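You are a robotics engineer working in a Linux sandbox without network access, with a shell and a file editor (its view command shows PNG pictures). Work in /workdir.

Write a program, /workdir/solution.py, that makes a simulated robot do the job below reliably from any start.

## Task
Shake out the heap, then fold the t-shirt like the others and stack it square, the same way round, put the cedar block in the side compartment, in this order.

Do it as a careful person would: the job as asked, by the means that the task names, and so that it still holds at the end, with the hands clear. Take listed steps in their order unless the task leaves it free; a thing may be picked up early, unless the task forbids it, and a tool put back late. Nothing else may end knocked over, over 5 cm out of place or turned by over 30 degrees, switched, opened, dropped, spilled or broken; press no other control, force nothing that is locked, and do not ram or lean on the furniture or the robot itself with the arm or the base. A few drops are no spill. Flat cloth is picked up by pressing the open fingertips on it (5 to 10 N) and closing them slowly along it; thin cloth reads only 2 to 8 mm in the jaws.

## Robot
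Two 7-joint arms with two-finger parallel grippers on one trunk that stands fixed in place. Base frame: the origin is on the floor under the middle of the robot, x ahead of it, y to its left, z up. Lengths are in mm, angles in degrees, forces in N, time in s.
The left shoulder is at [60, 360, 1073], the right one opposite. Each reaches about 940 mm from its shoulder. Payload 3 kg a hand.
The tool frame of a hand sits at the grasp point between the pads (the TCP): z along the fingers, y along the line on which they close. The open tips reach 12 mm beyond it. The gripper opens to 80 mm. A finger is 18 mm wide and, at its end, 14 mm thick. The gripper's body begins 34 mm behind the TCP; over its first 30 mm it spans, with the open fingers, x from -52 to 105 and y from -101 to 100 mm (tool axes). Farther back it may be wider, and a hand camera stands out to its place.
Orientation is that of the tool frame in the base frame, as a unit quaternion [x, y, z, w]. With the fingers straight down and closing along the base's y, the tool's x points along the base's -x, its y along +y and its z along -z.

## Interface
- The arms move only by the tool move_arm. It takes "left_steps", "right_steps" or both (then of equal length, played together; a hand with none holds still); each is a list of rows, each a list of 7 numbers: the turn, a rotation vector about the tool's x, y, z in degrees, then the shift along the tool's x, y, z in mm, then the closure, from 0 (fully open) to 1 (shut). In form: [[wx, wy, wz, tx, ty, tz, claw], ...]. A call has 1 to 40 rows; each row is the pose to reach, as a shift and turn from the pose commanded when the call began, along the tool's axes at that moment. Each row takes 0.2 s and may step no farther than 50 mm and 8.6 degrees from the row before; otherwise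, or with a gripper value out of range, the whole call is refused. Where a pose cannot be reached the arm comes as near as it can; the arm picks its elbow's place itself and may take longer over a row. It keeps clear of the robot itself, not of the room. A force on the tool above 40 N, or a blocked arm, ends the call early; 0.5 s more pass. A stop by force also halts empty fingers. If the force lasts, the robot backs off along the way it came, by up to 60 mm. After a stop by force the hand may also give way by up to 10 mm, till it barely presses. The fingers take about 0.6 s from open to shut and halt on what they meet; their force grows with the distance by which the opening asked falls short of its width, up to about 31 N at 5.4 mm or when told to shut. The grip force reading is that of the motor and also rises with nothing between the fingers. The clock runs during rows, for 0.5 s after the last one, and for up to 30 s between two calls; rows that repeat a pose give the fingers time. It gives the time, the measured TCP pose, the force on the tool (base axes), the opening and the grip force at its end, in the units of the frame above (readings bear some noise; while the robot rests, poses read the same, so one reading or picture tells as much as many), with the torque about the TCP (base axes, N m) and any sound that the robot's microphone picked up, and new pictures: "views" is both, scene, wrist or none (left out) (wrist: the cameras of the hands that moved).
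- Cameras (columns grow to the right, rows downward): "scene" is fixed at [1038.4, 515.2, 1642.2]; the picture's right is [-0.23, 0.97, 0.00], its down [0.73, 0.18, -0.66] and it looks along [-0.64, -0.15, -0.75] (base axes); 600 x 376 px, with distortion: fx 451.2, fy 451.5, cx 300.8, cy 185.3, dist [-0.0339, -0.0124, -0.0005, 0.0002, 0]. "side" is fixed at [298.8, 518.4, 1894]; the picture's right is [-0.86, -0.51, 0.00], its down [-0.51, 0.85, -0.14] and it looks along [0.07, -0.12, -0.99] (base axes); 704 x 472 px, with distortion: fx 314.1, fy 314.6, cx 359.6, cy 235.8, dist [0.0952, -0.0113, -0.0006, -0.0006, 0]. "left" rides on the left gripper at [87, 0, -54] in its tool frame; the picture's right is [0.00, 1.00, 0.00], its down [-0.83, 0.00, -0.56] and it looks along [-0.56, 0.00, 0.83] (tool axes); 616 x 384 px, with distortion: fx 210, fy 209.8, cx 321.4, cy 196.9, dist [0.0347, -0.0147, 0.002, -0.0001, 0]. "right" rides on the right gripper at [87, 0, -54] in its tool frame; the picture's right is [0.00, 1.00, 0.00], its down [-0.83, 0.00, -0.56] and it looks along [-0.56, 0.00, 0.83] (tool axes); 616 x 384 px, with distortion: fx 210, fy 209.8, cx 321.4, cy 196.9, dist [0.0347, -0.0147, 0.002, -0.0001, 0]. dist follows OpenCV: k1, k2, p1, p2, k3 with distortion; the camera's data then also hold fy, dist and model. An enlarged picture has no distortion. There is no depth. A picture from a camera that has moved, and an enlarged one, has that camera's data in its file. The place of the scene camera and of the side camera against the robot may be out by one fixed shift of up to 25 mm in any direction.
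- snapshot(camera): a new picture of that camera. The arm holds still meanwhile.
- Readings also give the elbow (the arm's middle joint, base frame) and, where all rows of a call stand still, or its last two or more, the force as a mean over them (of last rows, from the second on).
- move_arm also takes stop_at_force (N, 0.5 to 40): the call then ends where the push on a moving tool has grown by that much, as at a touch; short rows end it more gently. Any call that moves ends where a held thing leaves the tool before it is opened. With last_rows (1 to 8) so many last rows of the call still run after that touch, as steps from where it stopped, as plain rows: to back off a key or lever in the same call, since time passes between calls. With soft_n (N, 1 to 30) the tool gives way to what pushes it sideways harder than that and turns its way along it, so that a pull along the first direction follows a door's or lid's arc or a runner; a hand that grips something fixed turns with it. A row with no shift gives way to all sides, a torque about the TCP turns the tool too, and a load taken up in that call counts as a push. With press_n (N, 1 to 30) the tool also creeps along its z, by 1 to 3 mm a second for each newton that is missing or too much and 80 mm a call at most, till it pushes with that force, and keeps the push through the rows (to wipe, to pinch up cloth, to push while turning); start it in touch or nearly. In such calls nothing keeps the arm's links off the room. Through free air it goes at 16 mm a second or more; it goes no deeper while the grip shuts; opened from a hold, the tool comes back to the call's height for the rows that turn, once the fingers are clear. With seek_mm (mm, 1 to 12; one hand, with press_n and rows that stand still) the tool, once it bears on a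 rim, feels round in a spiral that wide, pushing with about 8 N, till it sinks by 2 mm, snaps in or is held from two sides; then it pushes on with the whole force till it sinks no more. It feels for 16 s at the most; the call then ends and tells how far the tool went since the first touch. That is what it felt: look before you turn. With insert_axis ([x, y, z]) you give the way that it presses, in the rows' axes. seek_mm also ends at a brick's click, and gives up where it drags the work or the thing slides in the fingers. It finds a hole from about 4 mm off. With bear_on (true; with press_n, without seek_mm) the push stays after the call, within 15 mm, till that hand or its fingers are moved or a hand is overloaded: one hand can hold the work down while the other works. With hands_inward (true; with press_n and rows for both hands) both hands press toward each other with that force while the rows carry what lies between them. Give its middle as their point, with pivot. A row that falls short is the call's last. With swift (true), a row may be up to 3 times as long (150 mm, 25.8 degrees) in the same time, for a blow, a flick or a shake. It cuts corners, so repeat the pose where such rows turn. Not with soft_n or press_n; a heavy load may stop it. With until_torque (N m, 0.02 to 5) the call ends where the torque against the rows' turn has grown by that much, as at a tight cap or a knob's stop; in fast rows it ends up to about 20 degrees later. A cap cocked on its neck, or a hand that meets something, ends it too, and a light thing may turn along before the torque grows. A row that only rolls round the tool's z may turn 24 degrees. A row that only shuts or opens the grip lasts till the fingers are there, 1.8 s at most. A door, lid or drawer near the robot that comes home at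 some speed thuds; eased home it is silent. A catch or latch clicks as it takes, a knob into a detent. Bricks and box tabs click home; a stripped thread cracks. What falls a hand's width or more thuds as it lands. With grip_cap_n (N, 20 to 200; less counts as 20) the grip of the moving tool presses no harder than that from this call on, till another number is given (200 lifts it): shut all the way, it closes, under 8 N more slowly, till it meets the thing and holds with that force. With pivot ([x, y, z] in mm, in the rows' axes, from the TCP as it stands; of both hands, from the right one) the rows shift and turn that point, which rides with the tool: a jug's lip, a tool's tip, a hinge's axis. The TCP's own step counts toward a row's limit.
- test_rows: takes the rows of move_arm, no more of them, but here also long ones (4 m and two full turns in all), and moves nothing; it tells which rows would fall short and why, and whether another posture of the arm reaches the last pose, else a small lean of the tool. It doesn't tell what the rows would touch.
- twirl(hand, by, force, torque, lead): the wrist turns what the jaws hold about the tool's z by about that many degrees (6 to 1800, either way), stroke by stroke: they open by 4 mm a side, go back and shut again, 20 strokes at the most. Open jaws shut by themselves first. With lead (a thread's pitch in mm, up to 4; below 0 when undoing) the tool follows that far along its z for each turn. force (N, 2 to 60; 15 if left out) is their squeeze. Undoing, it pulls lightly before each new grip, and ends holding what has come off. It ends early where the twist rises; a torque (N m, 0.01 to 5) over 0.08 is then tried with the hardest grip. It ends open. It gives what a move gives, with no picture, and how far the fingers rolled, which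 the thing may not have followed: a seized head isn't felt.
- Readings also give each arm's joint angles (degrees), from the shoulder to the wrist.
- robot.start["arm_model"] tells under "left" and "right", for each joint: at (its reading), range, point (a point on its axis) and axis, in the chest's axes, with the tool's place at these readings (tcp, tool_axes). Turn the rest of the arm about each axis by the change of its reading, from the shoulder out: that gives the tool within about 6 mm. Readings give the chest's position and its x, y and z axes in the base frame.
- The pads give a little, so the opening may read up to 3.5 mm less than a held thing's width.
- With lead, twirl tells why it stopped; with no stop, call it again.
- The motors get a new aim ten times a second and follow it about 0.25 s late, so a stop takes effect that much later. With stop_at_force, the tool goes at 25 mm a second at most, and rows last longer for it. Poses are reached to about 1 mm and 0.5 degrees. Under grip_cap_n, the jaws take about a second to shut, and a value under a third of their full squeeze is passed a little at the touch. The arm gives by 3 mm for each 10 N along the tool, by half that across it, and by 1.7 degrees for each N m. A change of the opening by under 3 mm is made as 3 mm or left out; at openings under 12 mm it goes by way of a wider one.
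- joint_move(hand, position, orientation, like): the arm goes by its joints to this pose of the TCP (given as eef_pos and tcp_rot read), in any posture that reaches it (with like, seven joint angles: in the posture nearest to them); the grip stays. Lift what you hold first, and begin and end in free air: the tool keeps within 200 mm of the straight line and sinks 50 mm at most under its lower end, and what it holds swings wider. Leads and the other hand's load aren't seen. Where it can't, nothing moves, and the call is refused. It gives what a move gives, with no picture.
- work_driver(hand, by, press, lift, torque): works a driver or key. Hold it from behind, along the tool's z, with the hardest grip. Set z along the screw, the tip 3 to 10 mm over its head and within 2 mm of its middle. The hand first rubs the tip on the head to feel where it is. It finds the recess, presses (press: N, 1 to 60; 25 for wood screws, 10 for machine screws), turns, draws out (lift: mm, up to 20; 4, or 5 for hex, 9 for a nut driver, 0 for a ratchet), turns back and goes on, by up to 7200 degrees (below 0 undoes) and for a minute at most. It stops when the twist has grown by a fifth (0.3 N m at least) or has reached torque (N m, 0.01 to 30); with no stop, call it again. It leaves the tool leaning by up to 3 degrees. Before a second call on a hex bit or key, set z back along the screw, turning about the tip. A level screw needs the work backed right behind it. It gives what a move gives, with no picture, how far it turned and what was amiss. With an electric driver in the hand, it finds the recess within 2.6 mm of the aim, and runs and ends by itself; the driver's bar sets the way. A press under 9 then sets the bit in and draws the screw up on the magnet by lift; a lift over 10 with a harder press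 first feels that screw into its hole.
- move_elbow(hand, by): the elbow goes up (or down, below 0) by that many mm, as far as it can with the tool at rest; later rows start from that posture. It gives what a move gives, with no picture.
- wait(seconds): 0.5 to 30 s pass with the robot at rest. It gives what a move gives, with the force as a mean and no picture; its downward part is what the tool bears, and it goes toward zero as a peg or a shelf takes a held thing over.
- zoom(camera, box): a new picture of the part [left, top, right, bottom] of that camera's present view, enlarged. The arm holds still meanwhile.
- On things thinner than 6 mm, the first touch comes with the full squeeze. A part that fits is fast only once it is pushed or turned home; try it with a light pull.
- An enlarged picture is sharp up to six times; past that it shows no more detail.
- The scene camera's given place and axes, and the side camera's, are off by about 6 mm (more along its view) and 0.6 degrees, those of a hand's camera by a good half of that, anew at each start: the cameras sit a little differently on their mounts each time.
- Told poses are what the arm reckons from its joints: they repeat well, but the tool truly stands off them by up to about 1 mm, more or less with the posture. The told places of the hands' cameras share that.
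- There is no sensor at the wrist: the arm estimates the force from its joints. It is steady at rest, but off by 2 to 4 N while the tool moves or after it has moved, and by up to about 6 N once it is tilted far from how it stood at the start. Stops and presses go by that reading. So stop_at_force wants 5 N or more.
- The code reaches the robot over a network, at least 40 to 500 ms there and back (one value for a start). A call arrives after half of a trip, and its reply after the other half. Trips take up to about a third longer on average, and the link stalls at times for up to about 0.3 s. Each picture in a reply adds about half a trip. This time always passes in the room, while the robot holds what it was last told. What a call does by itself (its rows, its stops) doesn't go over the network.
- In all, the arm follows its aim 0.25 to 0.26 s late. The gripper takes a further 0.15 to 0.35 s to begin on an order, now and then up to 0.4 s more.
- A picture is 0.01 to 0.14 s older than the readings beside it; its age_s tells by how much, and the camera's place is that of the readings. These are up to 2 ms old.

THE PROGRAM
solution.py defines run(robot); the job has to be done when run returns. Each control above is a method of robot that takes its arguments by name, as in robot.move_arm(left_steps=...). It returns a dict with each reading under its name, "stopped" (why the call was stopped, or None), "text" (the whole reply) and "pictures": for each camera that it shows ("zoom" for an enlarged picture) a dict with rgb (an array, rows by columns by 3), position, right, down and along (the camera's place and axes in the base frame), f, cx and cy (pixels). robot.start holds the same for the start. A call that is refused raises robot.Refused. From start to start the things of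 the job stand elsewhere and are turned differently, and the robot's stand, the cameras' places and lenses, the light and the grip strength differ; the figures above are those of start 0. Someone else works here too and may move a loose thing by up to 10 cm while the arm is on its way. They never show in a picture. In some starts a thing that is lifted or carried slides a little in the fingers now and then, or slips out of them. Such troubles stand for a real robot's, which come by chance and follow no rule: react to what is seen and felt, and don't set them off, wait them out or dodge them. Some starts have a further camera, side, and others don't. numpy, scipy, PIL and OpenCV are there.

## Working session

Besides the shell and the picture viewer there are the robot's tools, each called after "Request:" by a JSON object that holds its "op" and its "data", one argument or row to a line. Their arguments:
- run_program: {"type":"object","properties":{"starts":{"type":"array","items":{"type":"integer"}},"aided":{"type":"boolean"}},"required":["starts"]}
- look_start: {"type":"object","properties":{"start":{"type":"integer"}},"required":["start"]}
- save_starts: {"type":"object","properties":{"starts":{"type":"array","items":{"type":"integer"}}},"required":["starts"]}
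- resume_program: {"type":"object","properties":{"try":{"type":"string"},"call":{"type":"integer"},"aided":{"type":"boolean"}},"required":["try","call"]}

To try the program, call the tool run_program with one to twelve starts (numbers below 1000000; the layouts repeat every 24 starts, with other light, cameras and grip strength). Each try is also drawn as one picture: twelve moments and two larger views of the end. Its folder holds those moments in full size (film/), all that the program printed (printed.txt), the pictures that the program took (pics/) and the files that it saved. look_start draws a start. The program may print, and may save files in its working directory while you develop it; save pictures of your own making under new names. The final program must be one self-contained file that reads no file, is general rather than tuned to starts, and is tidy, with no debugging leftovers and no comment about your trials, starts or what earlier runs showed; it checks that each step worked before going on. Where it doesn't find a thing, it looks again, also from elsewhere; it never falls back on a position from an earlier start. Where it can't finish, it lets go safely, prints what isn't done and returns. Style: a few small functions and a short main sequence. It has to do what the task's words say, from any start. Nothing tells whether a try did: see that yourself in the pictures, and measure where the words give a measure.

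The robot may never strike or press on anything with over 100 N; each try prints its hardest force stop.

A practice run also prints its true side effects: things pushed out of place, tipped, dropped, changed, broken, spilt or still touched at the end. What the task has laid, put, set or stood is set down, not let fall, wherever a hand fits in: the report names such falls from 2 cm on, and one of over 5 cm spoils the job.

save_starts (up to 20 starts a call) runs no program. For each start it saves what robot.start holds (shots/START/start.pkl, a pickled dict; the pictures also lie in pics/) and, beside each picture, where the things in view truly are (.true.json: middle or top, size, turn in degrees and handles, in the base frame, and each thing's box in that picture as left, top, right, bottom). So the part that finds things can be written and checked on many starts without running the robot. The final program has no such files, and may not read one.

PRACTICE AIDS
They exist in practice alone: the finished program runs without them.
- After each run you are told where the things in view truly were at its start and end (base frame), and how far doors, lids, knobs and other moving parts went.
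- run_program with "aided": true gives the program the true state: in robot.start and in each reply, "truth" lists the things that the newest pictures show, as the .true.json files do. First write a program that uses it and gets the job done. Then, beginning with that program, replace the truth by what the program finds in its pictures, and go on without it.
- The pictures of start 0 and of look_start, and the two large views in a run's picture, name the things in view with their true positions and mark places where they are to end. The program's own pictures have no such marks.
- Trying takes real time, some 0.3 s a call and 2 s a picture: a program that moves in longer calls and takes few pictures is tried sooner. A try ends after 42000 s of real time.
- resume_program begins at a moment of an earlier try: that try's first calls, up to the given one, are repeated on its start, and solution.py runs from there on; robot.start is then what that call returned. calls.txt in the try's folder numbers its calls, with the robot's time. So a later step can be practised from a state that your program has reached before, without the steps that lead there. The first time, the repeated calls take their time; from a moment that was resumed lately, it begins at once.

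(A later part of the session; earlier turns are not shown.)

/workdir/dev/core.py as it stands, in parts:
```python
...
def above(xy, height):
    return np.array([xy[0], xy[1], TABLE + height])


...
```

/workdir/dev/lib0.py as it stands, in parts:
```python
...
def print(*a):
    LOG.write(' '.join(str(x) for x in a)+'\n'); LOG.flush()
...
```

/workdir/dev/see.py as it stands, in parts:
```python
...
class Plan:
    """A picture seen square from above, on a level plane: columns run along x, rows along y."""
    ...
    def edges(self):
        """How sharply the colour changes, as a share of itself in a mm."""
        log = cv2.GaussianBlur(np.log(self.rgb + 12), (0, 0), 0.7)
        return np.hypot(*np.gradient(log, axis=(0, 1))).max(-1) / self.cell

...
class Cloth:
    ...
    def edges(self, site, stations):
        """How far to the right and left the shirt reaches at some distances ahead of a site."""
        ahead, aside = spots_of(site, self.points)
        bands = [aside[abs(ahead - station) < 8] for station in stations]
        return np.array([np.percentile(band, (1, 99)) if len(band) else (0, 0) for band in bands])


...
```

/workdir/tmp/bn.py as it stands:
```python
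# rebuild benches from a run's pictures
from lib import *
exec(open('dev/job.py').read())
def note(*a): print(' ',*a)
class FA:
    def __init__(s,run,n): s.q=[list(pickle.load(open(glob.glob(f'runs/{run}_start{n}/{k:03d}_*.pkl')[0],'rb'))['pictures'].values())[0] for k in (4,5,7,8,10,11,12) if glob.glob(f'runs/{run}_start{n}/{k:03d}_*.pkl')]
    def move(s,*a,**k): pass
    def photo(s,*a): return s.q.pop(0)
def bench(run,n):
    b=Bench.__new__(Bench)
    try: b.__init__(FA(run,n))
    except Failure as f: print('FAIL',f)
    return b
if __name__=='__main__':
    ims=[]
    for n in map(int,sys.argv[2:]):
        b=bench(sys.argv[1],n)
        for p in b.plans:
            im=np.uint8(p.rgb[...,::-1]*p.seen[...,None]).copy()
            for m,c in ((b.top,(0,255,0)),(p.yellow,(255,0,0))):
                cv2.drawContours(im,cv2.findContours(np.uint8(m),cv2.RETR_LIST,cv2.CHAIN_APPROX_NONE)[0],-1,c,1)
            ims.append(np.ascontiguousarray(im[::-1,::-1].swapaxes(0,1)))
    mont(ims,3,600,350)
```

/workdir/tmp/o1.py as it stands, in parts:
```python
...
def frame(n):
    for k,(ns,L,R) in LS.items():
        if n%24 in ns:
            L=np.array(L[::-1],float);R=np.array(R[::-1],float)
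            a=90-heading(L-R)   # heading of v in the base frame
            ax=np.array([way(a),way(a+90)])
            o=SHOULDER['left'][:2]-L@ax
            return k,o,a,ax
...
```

View /workdir/tmp/a.png

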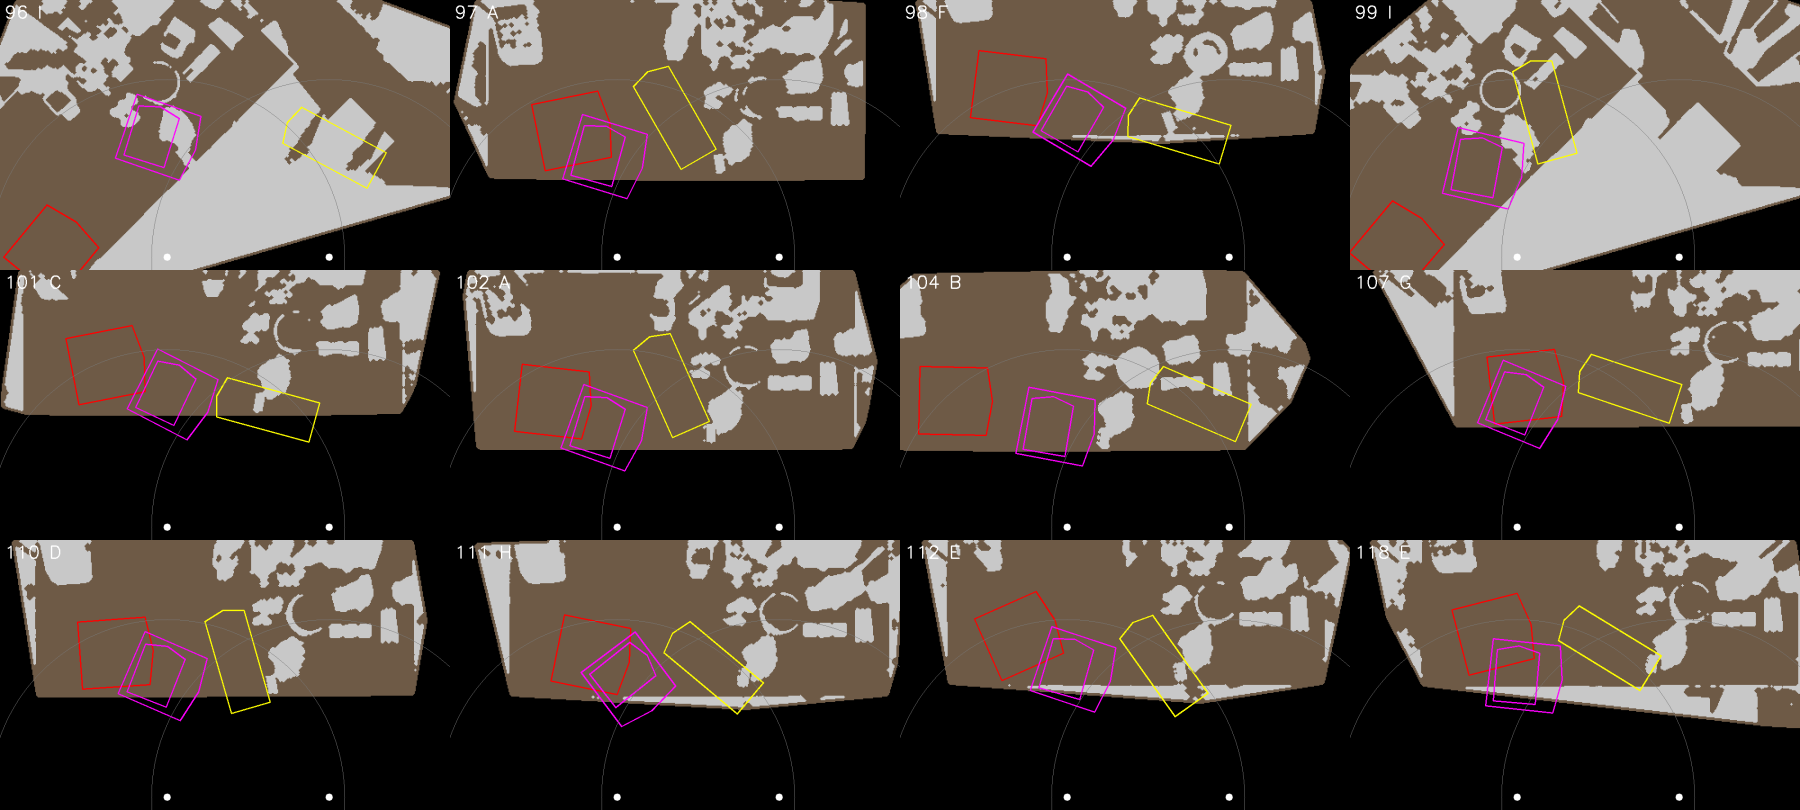

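```bash
cd /workdir && cat > tmp/q3.py <<'E'
from lib import *
from bn import FA
from o1 import frame
ims=[]
for n in map(int,sys.argv[1:]):
    q=FA('014',n).q[:6]; plans=[Plan(p,above((500,100),0),(700,1200),4) for p in q]
    k,o,a,ax=frame(n); vu=(plans[0].xy-o)@ax.T
    table=(vu[...,0]>25)&(abs(vu[...,1])<680)&(vu[...,0]<600); off=(vu[...,0]<-40)|(abs(vu[...,1])>760)
    s=f'{n}'
    for p in plans:
        wood=p.wood&(p.edges()<0.017); ref=np.percentile(p.rgb[wood,0],80)
        m=ndimage.binary_opening(wood&(p.rgb[...,0]>.6*ref),iterations=2)
        lead=(p.rgb[...,0]-p.rgb[...,2]); r2=np.percentile(lead[wood],80)
        val=(2*p.rgb[...,0]-p.rgb[...,2]); r3=np.percentile(val[wood],80)
        f=lambda x,mm,pc: np.percentile(x[mm],pc) if mm.sum()>50 else 0
        s+=f' | {f(p.rgb[...,0]/ref,m&table,2):.2f}/{f(p.rgb[...,0]/ref,m&off,95):.2f} {f(val/r3,m&table,2):.2f}/{f(val/r3,m&off,95):.2f}'
    print(s)
E
python3 tmp/q3.py 96 97 98 99 101 102 104 107 110 111 112 118
```

```text
96 | 0.73/0.92 0.74/0.68 | 0.71/1.02 0.68/1.01 | 0.67/0.94 0.71/0.99 | 0.79/0.68 0.81/0.62 | 0.88/1.10 0.90/1.04 | 0.71/1.01 0.68/1.02
97 | 0.67/0.98 0.71/1.02 | 0.67/0.00 0.69/0.00 | 0.71/0.94 0.76/0.99 | 0.67/0.93 0.70/0.99 | 0.75/1.23 0.79/1.04 | 0.67/0.00 0.70/0.00
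98 | 0.79/0.95 0.80/0.95 | 0.74/0.00 0.77/0.00 | 0.84/1.12 0.87/1.00 | 0.76/0.91 0.79/0.94 | 0.87/1.02 0.89/0.98 | 0.74/0.00 0.76/0.00
99 | 0.72/0.00 0.74/0.00 | 0.88/0.98 0.86/0.98 | 0.68/0.95 0.71/0.99 | 0.81/0.95 0.80/0.69 | 0.75/1.06 0.80/1.01 | 0.83/0.97 0.82/0.97
101 | 0.66/0.92 0.65/0.91 | 0.69/0.72 0.71/0.58 | 0.73/1.00 0.77/0.94 | 0.73/0.87 0.75/0.91 | 0.75/0.96 0.78/0.93 | 0.69/0.75 0.71/0.60
102 | 0.67/0.94 0.69/0.87 | 0.67/0.63 0.67/0.55 | 0.73/1.16 0.77/0.94 | 0.71/0.87 0.74/0.89 | 0.85/1.16 0.87/0.95 | 0.67/0.63 0.68/0.54
104 | 0.68/0.95 0.73/1.01 | 0.64/0.65 0.65/0.55 | 0.71/0.95 0.77/1.02 | 0.67/0.00 0.71/0.00 | 0.82/1.02 0.88/1.01 | 0.63/0.66 0.64/0.55
107 | 0.74/1.47 0.71/1.08 | 0.70/0.00 0.71/0.00 | 1.08/1.13 1.08/1.17 | 0.67/0.69 0.71/0.73 | 0.74/1.47 0.75/1.07 | 0.70/0.00 0.71/0.00
110 | 0.66/0.97 0.69/0.99 | 0.68/0.67 0.71/0.56 | 0.71/0.97 0.75/0.97 | 0.72/0.91 0.75/0.95 | 0.88/1.04 0.90/1.00 | 0.68/0.67 0.71/0.56
111 | 0.66/0.95 0.69/0.93 | 0.67/0.99 0.68/0.71 | 0.73/1.01 0.77/1.01 | 0.75/0.88 0.78/0.92 | 0.68/0.98 0.71/0.93 | 0.67/0.94 0.69/0.68
112 | 0.64/0.92 0.61/0.92 | 0.64/0.80 0.51/0.60 | 0.70/1.10 0.75/0.96 | 0.66/0.87 0.69/0.91 | 0.82/0.98 0.84/0.93 | 0.63/0.79 0.51/0.60
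118 | 0.72/0.93 0.76/0.97 | 0.71/1.02 0.72/1.06 | 0.72/1.01 0.75/1.01 | 0.68/0.90 0.72/0.98 | 0.76/0.94 0.80/0.97 | 0.71/1.02 0.72/1.06
```

```bash
cd /workdir && wc -l dev/*.py && cat dev/core.py
```

```text
   280 dev/core.py
   277 dev/core_014.py
   286 dev/core_old.py
    48 dev/d1.py
    18 dev/d2.py
    30 dev/dbg.py
    19 dev/e1.py
    28 dev/e2.py
    57 dev/e3.py
    91 dev/e4.py
    43 dev/e5.py
    40 dev/e6.py
    22 dev/e7.py
    48 dev/ex.py
    24 dev/g1.py
   560 dev/job.py
   552 dev/job_014.py
    27 dev/kin.py
    78 dev/lib0.py
   202 dev/see.py
   165 dev/see_014.py
  2895 total
"""Shake out a t-shirt, fold it, stack it on the pile and put the cedar block away.

Lengths are in mm and angles in degrees, in the base frame; heights count from the table top.
A hand's pose is the vector [x, y, z, yaw, lean_x, lean_y, claw]: yaw is the heading in which its
camera looks, and the lean is the level direction in which its fingers point, times their angle
from straight down. A site is [x, y, heading]; a spot is (ahead, leftward) from a site.
"""
from contextlib import suppress

import cv2
import numpy as np
from scipy import ndimage
from scipy.spatial.transform import Rotation

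TABLE = 780.0
TRAY_HEIGHT, TRAY_FLOOR, TRAY_WALL, COMPARTMENT = 22, 5, 146, 113
PILE_HEIGHT = 46
BLOCK = (70, 34, 22)
STRIP_WIDTH, FOLD_LINE, LIFT_GAP, LIFT_TILT = 180, 220, 106, 14

HANDS = ("left", "right")
SIDE = {"left": 1, "right": -1}
OTHER = {"left": "right", "right": "left"}
SHOULDER = {h: np.array([60.0, 360.0 * SIDE[h], 1073.0]) for h in HANDS}
MAX_SPAN = 700.0
CAMERA = np.array([87, 0, -54])
HAND_CORNERS = np.array([[x, y, z] for x, w, z in ((-32, 101, -34), (32, 101, -34), (105, 30, -38), (-52, 25, -34))
                         for y in (-w, w)], float)
OPEN, WIDE, PINCH, LOOSE, SHUT = 0.0, 0.15, 0.5, 0.7, 1.0


class Failure(Exception):
    """A step did not work."""


# ---------------------------------------------------------------- geometry

def norm(v):
    return np.linalg.norm(v, axis=-1)


def unit(v):
    return np.asarray(v, float) / np.maximum(norm(v), 1e-9)[..., None]


def way(angle):
    return np.stack([np.cos(np.radians(angle)), np.sin(np.radians(angle))], -1)


def heading(v):
    return np.degrees(np.arctan2(v[1], v[0]))


def wrap(angle, period=360):
    return (angle + period / 2) % period - period / 2


def above(xy, height):
    return np.array([xy[0], xy[1], TABLE + height])


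def places(site, spots):
    """Where a list of spots lies, for one site or for many."""
    spots, angle = np.asarray(spots, float), site[..., 2:]
    return site[..., None, :2] + spots[:, :1] * way(angle) + spots[:, 1:] * way(angle + 90)


def place(site, ahead, aside=0):
    return places(site, [(ahead, aside)])[..., 0, :]


def spots_of(site, points):
    """(ahead, leftward) of a list of points, from one site or from many."""
    offset = points - site[..., None, :2]
    return [(offset * way(site[..., 2:] + turn)).sum(-1) for turn in (0, 90)]


def grid(ahead, aside):
    return [(a, b) for a in np.linspace(*ahead, 8) for b in np.linspace(*aside, 6)]


def outside(site, ahead, aside, points):
    """How far points lie outside a rectangle of spots."""
    a, b = spots_of(site, points)
    return np.max([min(ahead) - a, a - max(ahead), min(aside) - b, b - max(aside)], 0)


# ---------------------------------------------------------------- poses

def pose(point, yaw, lean=(0, 0), claw=OPEN):
    return np.array([*point, yaw, *lean, claw], float)


def shifted(q, by=(0, 0, 0), claw=None):
    return pose(q[:3] + by, q[3], q[4:6], q[6] if claw is None else claw)


def rotation(q):
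    lean = cv2.Rodrigues(np.radians([q[5], -q[4], 0.0]))[0]
    (c, s) = way(q[3])
    return lean @ np.array([[-c, -s, 0], [-s, c, 0], [0, 0, -1]])


def radius(hand, point):
    return norm(np.asarray(point)[..., :2] - SHOULDER[hand][:2])


def azimuth(hand, point):
    return heading(point[:2] - SHOULDER[hand][:2])


def span(hand, q):
    """Distance from the shoulder to the wrist's middle."""
    fingers = rotation(q)[:, 2]
    flange = q[:3] - 207 * fingers - SHOULDER[hand]
    along = flange @ fingers
    return np.hypot(along, norm(flange - along * fingers) - 88)


def feasible_yaw(hand, point, yaw):
    """The nearest yaw that the last joint allows."""
    out = azimuth(hand, point)
    return out + SIDE[hand] * np.clip(SIDE[hand] * (yaw - out), -180, 90)


def posture(hand, q):
    """Joint angles that reach about this pose with the elbow straight up."""
    fingers = rotation(q)[:, 2]
    flange = q[:3] - 207 * fingers - SHOULDER[hand]
    tilt = q[4:6] @ unit(flange[:2])
    wrist = np.array([norm(flange[:2]), flange[2]]) - 88 * way(tilt)
    far = np.clip(norm(wrist), 200, 718)
    upper = 75.4 - heading(wrist) - np.degrees(np.arccos((far ** 2 - 47624) / (653.2 * far)))
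    elbow = 206.8 - np.degrees(np.arccos((260960 - far ** 2) / 256577))
    return [-SIDE[hand] * heading(flange), upper, 0, elbow, 0, 180 - upper - elbow + tilt,
            SIDE[hand] * (q[3] - azimuth(hand, q))]


def reaching(hand, point, yaw, floor=0, lean=(0, 0)):
    """The holding pose at a point that leans outward no more than it must, drawn in if it is too far off."""
    out = way(azimuth(hand, point))
    for pull in range(0, 400, 5):
        for angle in range(3, int(45 + (point[2] - TABLE) / 6), 3):
            q = pose(point - [*(out * pull), 0], feasible_yaw(hand, point, yaw), lean + out * angle, SHUT)
            q[2] = max(q[2], TABLE + floor + 8 - (HAND_CORNERS @ rotation(q)[2]).min())
            if span(hand, q) < MAX_SPAN:
                return q
    raise Failure("a place is out of reach")


def gripping(hand, point, closing, yaw_wish, twist=90, tilts=range(-36, 25, 3)):
    """The pose whose fingertips come down level at a point and close along a heading, give or take a twist."""
    options = []
    for off in range(-twist, twist + 1, 10):
        for yaw in wrap(closing + 90, 180) + off + np.arange(-360, 361, 180):
            for tilt in tilts if abs(feasible_yaw(hand, point, yaw) - yaw) < 10 else ():
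                q = pose(point, yaw, way(yaw) * tilt, PINCH)
                strain = max(span(hand, q) - MAX_SPAN, 0)
                if strain < 12:
                    options.append((2 * abs(off) + abs(tilt) + 0.4 * abs(wrap(yaw - yaw_wish)) + 5 * strain, q))
    if not options:
        raise Failure("a place to grip is out of reach")
    return min(options, key=lambda option: option[0])[1]


def viewing(hand, target, height, yaw=None):
    """The pose whose camera looks at a point from as nearly overhead as the arm reaches."""
    out = way(azimuth(hand, target))
    yaw = azimuth(hand, target) if yaw is None else feasible_yaw(hand, target, yaw)
    for back in range(int(min(radius(hand, target) - 400, 0)), 900, 15):
        q = pose((0, 0, 0), yaw, out * np.degrees(np.arctan2(back, height)) - 21 * way(yaw))
        q[:3] = target + [*(-out * back), height] - rotation(q) @ CAMERA
        if span(hand, q) < MAX_SPAN - 15:
            return q
    raise Failure("a place is too far off to look at")


# ---------------------------------------------------------------- motion

class Arms:
    """The robot, moved through lists of poses."""

    def __init__(self, robot):
        self.robot, self.reply = robot, robot.start
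        self.claw = {h: OPEN if robot.start[h + "_opening"] > 12 else SHUT for h in HANDS}
        self.lens = {h: robot.snapshot(camera=h)["pictures"][h] for h in HANDS}

    def __getitem__(self, hand):
        """The hand's measured pose."""
        point = np.array(self.reply[hand + "_eef_pos"], float)
        axes = Rotation.from_quat(self.reply[hand + "_tcp_rot"]).as_matrix()
        lean = unit(axes[:2, 2]) * np.degrees(np.arctan2(norm(axes[:2, 2]), -axes[2, 2]))
        upright = rotation(pose(point, 0, lean)).T @ axes
        guess = azimuth(hand, point) + SIDE[hand] * self.reply[hand + "_joint angles"][6]
        return pose(point, guess + wrap(-heading(upright[:, 0]) - guess), lean, self.claw[hand])

    def opening(self, hand):
        return self.reply[hand + "_opening"]

    def holds(self, hand, least=0.35):
        return self.claw[hand] == SHUT and self.opening(hand) > least

    def grip(self, hands, claw):
        """Open or shut the fingers and move nothing else."""
        self.reply = self.robot.move_arm(**{h + "_steps": [[0, 0, 0, 0, 0, 0, claw]] for h in hands})
        self.claw.update(dict.fromkeys(hands, claw))

    def play(self, paths, **options):
        """Run equally long lists of up to 40 poses, one a row. Returns why they were stopped, if so."""
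        steps = {}
        for hand, path in paths.items():
            now = self[hand]
            axes = rotation(now)
            steps[hand + "_steps"] = [[*Rotation.from_matrix(axes.T @ rotation(q)).as_rotvec(degrees=True).tolist(),
                                       *((q[:3] - now[:3]) @ axes).tolist(), float(q[6])] for q in path]
        self.reply = self.robot.move_arm(**steps, **options)
        self.claw.update({hand: path[-1][6] for hand, path in paths.items()})
        return self.reply["stopped"]

    def move(self, goals, step=45.0, **options):
        """Take each hand through its list of poses, all in step. Returns True if a touch ended the move."""
        hands = list(goals)
        stops = np.stack([goals[h] for h in hands], 1)
        if step > 48:
            options["swift"] = True
        for _ in range(4):
            rows, legs = [np.array([self[h] for h in hands])], []
            for leg, stop in enumerate(stops):
                change = stop - rows[-1]
                size = np.maximum(norm(change[:, :3]), 5.7 * (abs(change[:, 3]) + norm(change[:, 4:6])) * min(step / 30, 1))
                part = np.linspace(rows[-1], stop, int(size.max() / step) + 2)[1:]
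                part[:, :, 6] = stop[:, 6]
                rows += list(part)
                legs += [leg] * len(part)
            rows = np.array(rows[1:41])
            stopped = self.play(dict(zip(hands, rows.swapaxes(0, 1))), **options)
            if stopped and "stop_at_force" in options:
                return True
            if stopped:
                raise Failure(stopped)
            miss = norm(np.concatenate([rows, stops[-1:]])[:, :, :4] - [self[h][:4] for h in hands]).max(1)
            if miss[-1] < 10 and len(legs) <= 40:
                return False
            stops = stops[legs[np.argmin(miss[:-1])]:]
        raise Failure("an arm could not get where it was to go")

    def go(self, hand, q):
        """Take an empty hand to a pose in free air, by the joints if it has to turn far or its elbow has sunk."""
        joints = self.reply[hand + "_joint angles"]
        if abs(q[3] - self[hand][3]) > 70 or abs(joints[2] * np.sin(np.radians(joints[1]))) > 12:
            try:
                self.reply = self.robot.joint_move(
                    hand=hand, position=q[:3].tolist(), like=[float(a) for a in posture(hand, q)],
                    orientation=Rotation.from_matrix(rotation(q)).as_quat().tolist())
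                if norm(self[hand][:3] - q[:3]) < 10 and self.claw[hand] == q[6]:
                    return
            except self.robot.Refused:
                pass
        self.move({hand: [q]}, step=90)

    def let_go(self, hands):
        """Open the fingers a little, and fully once they are clear."""
        self.grip(hands, LOOSE)
        clear = {h: shifted(self[h], (0, 0, 15) - 45 * rotation(self[h])[:, 2]) for h in hands}
        self.move({h: [q, shifted(q, (0, 0, 70), OPEN)] for h, q in clear.items()})

    def photo(self, hand, centre=None, size=0):
        """A picture from a hand's camera, enlarged round a circle if one is given."""
        if centre is None:
            return self.robot.snapshot(camera=hand)["pictures"][hand]
        q = self[hand]
        axes = rotation(q)
        camera = dict(self.lens[hand], position=q[:3] + axes @ CAMERA,
                      right=axes[:, 1], down=axes @ [-0.83, 0, -0.56], along=axes @ [-0.56, 0, 0.83])
        pixels = project(camera, [centre + [*(way(a) * size), 0] for a in range(0, 360, 30)])
        frame = np.array(camera["rgb"].shape[1::-1])
        half = frame * np.clip((np.ptp(pixels, axis=0) / frame).max(), 0.17, 1) / 2
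        middle = np.clip((pixels.min(0) + pixels.max(0)) / 2, half, frame - half)
        box = np.round([*(middle - half), *(middle + half)]).astype(int).tolist()
        return self.robot.zoom(camera=hand, box=box)["pictures"]["zoom"]
```

```bash
cd /workdir && cat dev/see.py
```

```text
# ---------------------------------------------------------------- seeing

def project(picture, points):
    """Pixel places of points in a picture; far outside it for those behind the camera."""
    ray = np.asarray(points, float) - picture["position"]
    depth = np.maximum(ray @ picture["along"], 1e-3)
    x, y = ray @ picture["right"] / depth, ray @ picture["down"] / depth
    k1, k2, p1, p2 = picture.get("dist", (0, 0, 0, 0))[:4]
    r = np.minimum(x * x + y * y, 3.2)
    gain = 1 + k1 * r + k2 * r * r
    x, y = x * gain + 2 * p1 * x * y + p2 * (r + 2 * x * x), y * gain + p1 * (r + 2 * y * y) + 2 * p2 * x * y
    return np.stack([picture["cx"] + picture["f"] * x, picture["cy"] + picture.get("fy", picture["f"]) * y], -1)


class Plan:
    """A picture seen square from above, on a level plane: columns run along x, rows along y."""

    def __init__(self, picture, centre, half_size, cell=2.0):
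        counts = np.int32(np.ones(2) * half_size / cell)
        self.cell = cell
        self.xy = centre[:2] + cell * np.stack(np.meshgrid(*(np.arange(-n, n + 1) for n in counts)), -1)
        pixels = project(picture, np.dstack([self.xy, np.full(self.xy.shape[:2], centre[2])])).astype(np.float32)
        self.seen = ((pixels > 1) & (pixels < np.array(picture["rgb"].shape[1::-1]) - 2)).all(-1)
        self.rgb = np.float32(cv2.remap(picture["rgb"], pixels, None, cv2.INTER_LINEAR, borderMode=cv2.BORDER_REPLICATE))
        red, green, blue = np.moveaxis(cv2.GaussianBlur(self.rgb, (0, 0), 0.8) + 6, -1, 0)
        self.tint = np.log(green * green / (red * blue))
        self.yellow = self.seen & (self.tint > 0.28) & (red >= green) & (red > 40)
        self.red = self.seen & (self.tint < -0.25) & (red > 1.45 * green)
        self.wood = (self.seen & (abs(self.tint - 0.04) < 0.22) & (red > 55) & (green > 1.02 * blue)
                     & (red > 1.08 * green) & (red < 2 * green))

    def shade(self, scale):
        """Brightness against the surroundings within so many mm."""
        log = np.log(self.rgb.mean(-1) + 6)
        return np.clip(log - cv2.GaussianBlur(log, (0, 0), scale / self.cell), -0.2, 0.2) * self.seen

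    def edges(self):
        """How sharply the colour changes, as a share of itself in a mm."""
        log = cv2.GaussianBlur(np.log(self.rgb + 12), (0, 0), 0.7)
        return np.hypot(*np.gradient(log, axis=(0, 1))).max(-1) / self.cell

    def value(self, image, points):
        cells = (points - self.xy[0, 0]) / self.cell
        return ndimage.map_coordinates(image, [cells[..., 1], cells[..., 0]], order=1, mode="nearest")

    def mean(self, image, pattern, reach, angle):
        """The mean of an image round each cell, weighed by pattern(ahead, leftward), which reaches so many mm."""
        cells = int(reach / self.cell)
        offsets = np.stack(np.meshgrid(*[np.arange(-cells, cells + 1) * self.cell] * 2), -1)
        weights = np.float32(pattern(offsets @ way(angle), offsets @ way(angle + 90)))
        return cv2.filter2D(np.float32(image), -1, weights / np.abs(weights).sum(), borderType=cv2.BORDER_CONSTANT)

    def match(self, score, angles, allowed):
        """The highest of the images score(angle) on the allowed cells, and its site."""
        best = (-np.inf, np.zeros(3))
        for angle in angles:
            scores = np.where(allowed, score(angle), -np.inf)
            at = np.unravel_index(np.argmax(scores), scores.shape)
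            if scores[at] > best[0]:
                best = (scores[at], np.array([*self.xy[at], angle]))
        return best


def largest(mask, trim=1):
    """The largest patch of a mask, without specks."""
    labels, _ = ndimage.label(ndimage.binary_opening(mask, iterations=trim))
    return labels == 1 + np.argmax(np.bincount(labels.ravel(), minlength=2)[1:])


def distance_inside(mask, cell):
    return (ndimage.distance_transform_edt(mask) - ndimage.distance_transform_edt(~mask)) * cell


def oblong(points, angle):
    """The site, length and width of the smallest rectangle round points, lengthwise near a heading."""
    middle, size, turn = cv2.minAreaRect(np.float32(points))
    quarters = round((angle - turn) / 90)
    return np.array([*middle, turn + 90 * quarters]), size[quarters % 2], size[1 - quarters % 2]


def stripe(distance, width):
    """Weights for a stripe against its two sides."""
    return (1 - (distance / width) ** 2) * np.exp(-(distance / width) ** 2 / 2)


def collar_pattern(ahead, aside):
    """The darker, ribbed band of the front neckline, about the middle of the neck."""
    slope = 104 * aside / 56 ** 2
    return -stripe((ahead + 50 - 52 * (aside / 56) ** 2) / np.hypot(1, slope), 7) * (ahead < -14)


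def shirt_pattern(ahead, aside):
    """The body of a flat shirt, collar ahead, against its surroundings; the sleeves may lie anyhow."""
    top = 205 - 0.27 * abs(abs(aside) - 57)
    out = np.max([abs(aside) - 150, -200 - ahead, ahead - top], 0)
    sleeve = (abs(aside) > 150) & (ahead > 35) & (ahead < top)
    return np.where(out < 0, 1, np.where(sleeve, 0.1, -1.5 * (out < 45)))


def tray_pattern(ahead, aside):
    """The tray's bright rim and the wall of its side compartment, which lies ahead."""
    return (stripe(np.maximum(abs(ahead), abs(aside)) - TRAY_WALL, 4)
            + stripe(ahead - 2 * COMPARTMENT + TRAY_WALL, 4) * (abs(aside) < 135))


class Cloth:
    """The shirt as a picture shows it round a place."""

    def __init__(self, picture, centre, size):
        self.plan = plan = Plan(picture, centre, size, 1.5)
        self.mask = ndimage.binary_fill_holes(largest(plan.yellow, 3))
        if self.mask.sum() < 900:
            raise Failure("the shirt is not where it was")
        edge = max(cv2.findContours(np.uint8(self.mask), cv2.RETR_EXTERNAL, cv2.CHAIN_APPROX_NONE)[0], key=len)[:, 0]
        self.points, self.outline = plan.xy[self.mask], plan.xy[edge[:, 1], edge[:, 0]]

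    def inside(self, point, size=28):
        """A place for the fingers just inside a point of the outline."""
        return self.points[norm(self.points - point) < size].mean(0)

    def neck(self, near):
        """The site between the two peaks of the collar, heading out of the notch that they flank."""
        hull, sites = np.sort(cv2.convexHull(np.float32(self.outline), returnPoints=False).ravel()), []
        for first, last in zip(hull, np.roll(hull, -1)):
            bay = np.roll(self.outline, -first, 0)[:(last - first) % len(self.outline) + 1]
            site = np.array([*(bay[0] + bay[-1]) / 2, heading(bay[-1] - bay[0]) + 90])
            if 65 < norm(bay[-1] - bay[0]) < 140 and spots_of(site, bay)[0].min() < -6 and norm(site[:2] - near) < 75:
                sites.append(site)
        if not sites:
            raise Failure("the collar does not show")
        return min(sites, key=lambda site: norm(site[:2] - near))

    def edges(self, site, stations):
        """How far to the right and left the shirt reaches at some distances ahead of a site."""
        ahead, aside = spots_of(site, self.points)
        bands = [aside[abs(ahead - station) < 8] for station in stations]
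        return np.array([np.percentile(band, (1, 99)) if len(band) else (0, 0) for band in bands])


def front_band(picture, neck):
    """How plainly the deep, dark neckline of a shirt's front shows behind the neck."""
    plan = Plan(picture, above(neck, 6), 120, 1.5)
    log = np.log(plan.rgb.mean(-1) + 6)
    dark = cv2.GaussianBlur(log, (0, 0), 2.7) - cv2.GaussianBlur(log, (0, 0), 0.8)
    arc = way(np.arange(-60, 61, 3))
    scores = [max(np.median(plan.value(dark, places(neck, arc * (-depth, width) + (0, shift))))
               for width in (40, 45, 50, 55) for shift in (-6, 0, 6)) for depth in range(24, 72, 2)]
    note("band", np.int32(1000 * np.array(scores)))
    return max(scores[3:])


def find_collar(picture, near, angles, colour="yellow"):
    """How plainly a front neckline shows near a point, and its site."""
    plan = Plan(picture, near, 130, 1.5)
    image = plan.shade(15) * ndimage.binary_erosion(ndimage.binary_closing(getattr(plan, colour), iterations=3), iterations=4)
    return plan.match(lambda a: plan.mean(image, collar_pattern, 80, a), angles, norm(plan.xy - near[:2]) < 40)


def find_flat_shirt(picture, near):
    """How well a flat shirt fits what lies round a point, from -1 to 1, and its site."""
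    plan = Plan(picture, near, 420, 5)
    image = np.where(largest(plan.yellow), 1, -1)
    return plan.match(lambda a: plan.mean(image, shirt_pattern, 320, a), range(0, 360, 3), norm(plan.xy - near[:2]) < 120)


def find_tray(picture, near, angles):
    """The tray's site, heading for its side compartment."""
    plan = Plan(picture, above(near, TRAY_HEIGHT), 340)
    image = plan.shade(12)
    for _ in range(2):
        score, site = plan.match(lambda a: plan.mean(image, tray_pattern, 230, a), angles, norm(plan.xy - near[:2]) < 150)
        angles = site[2] + np.arange(-2, 2.1, 0.5)
    note("tray", round(score, 3), site)
    if score < 0.06:
        raise Failure("the tray is not where it was")
    return site


def find_pile(picture, tray):
    """The site of the pile's top shirt, heading for its collar."""
    plan = Plan(picture, above(tray, PILE_HEIGHT - 6), 240, 1.5)
    points = plan.xy[largest(plan.red, 3)]
    if len(points) < 9000:
        raise Failure("the pile is not on the tray")
    ends = [oblong(points, tray[2] + turn)[0] for turn in (90, -90)]
    return max(ends, key=lambda end: find_collar(picture, above(place(end, 92), PILE_HEIGHT - 6), [end[2]], "red")[0])


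def find_block(plan, allowed, angles):
    """How much like the block the likest thing is, and its site: a reddish, wooden oblong with an edge all round."""
    edge, redness = np.minimum(plan.edges() * 25, 1), np.clip(-plan.tint, -0.2, 0.15)

    def score(angle):
        def mean(image, zone):
            return plan.mean(image, lambda a, b: zone(a, b, np.maximum(abs(a) - BLOCK[0] / 2, abs(b) - BLOCK[1] / 2)), 55, angle)
        sides = [mean(edge, lambda a, b, out: np.exp(-(out / 2.5) ** 2) * (norm(np.dstack([(a - x) / 30, (b - y) / 14])) < 1))
                 for x, y in ((45, 0), (-45, 0), (0, 17), (0, -17))]
        return ((np.min(sides, 0) + np.mean(sides, 0)) / 2 - 2 * mean(edge + ~plan.wood, lambda a, b, out: out < -6)
                + 3 * (mean(redness, lambda a, b, out: out < -3) - mean(redness, lambda a, b, out: abs(out - 9) < 5)))
    return plan.match(score, angles, allowed & (ndimage.distance_transform_edt(plan.wood) * plan.cell > 9))
```

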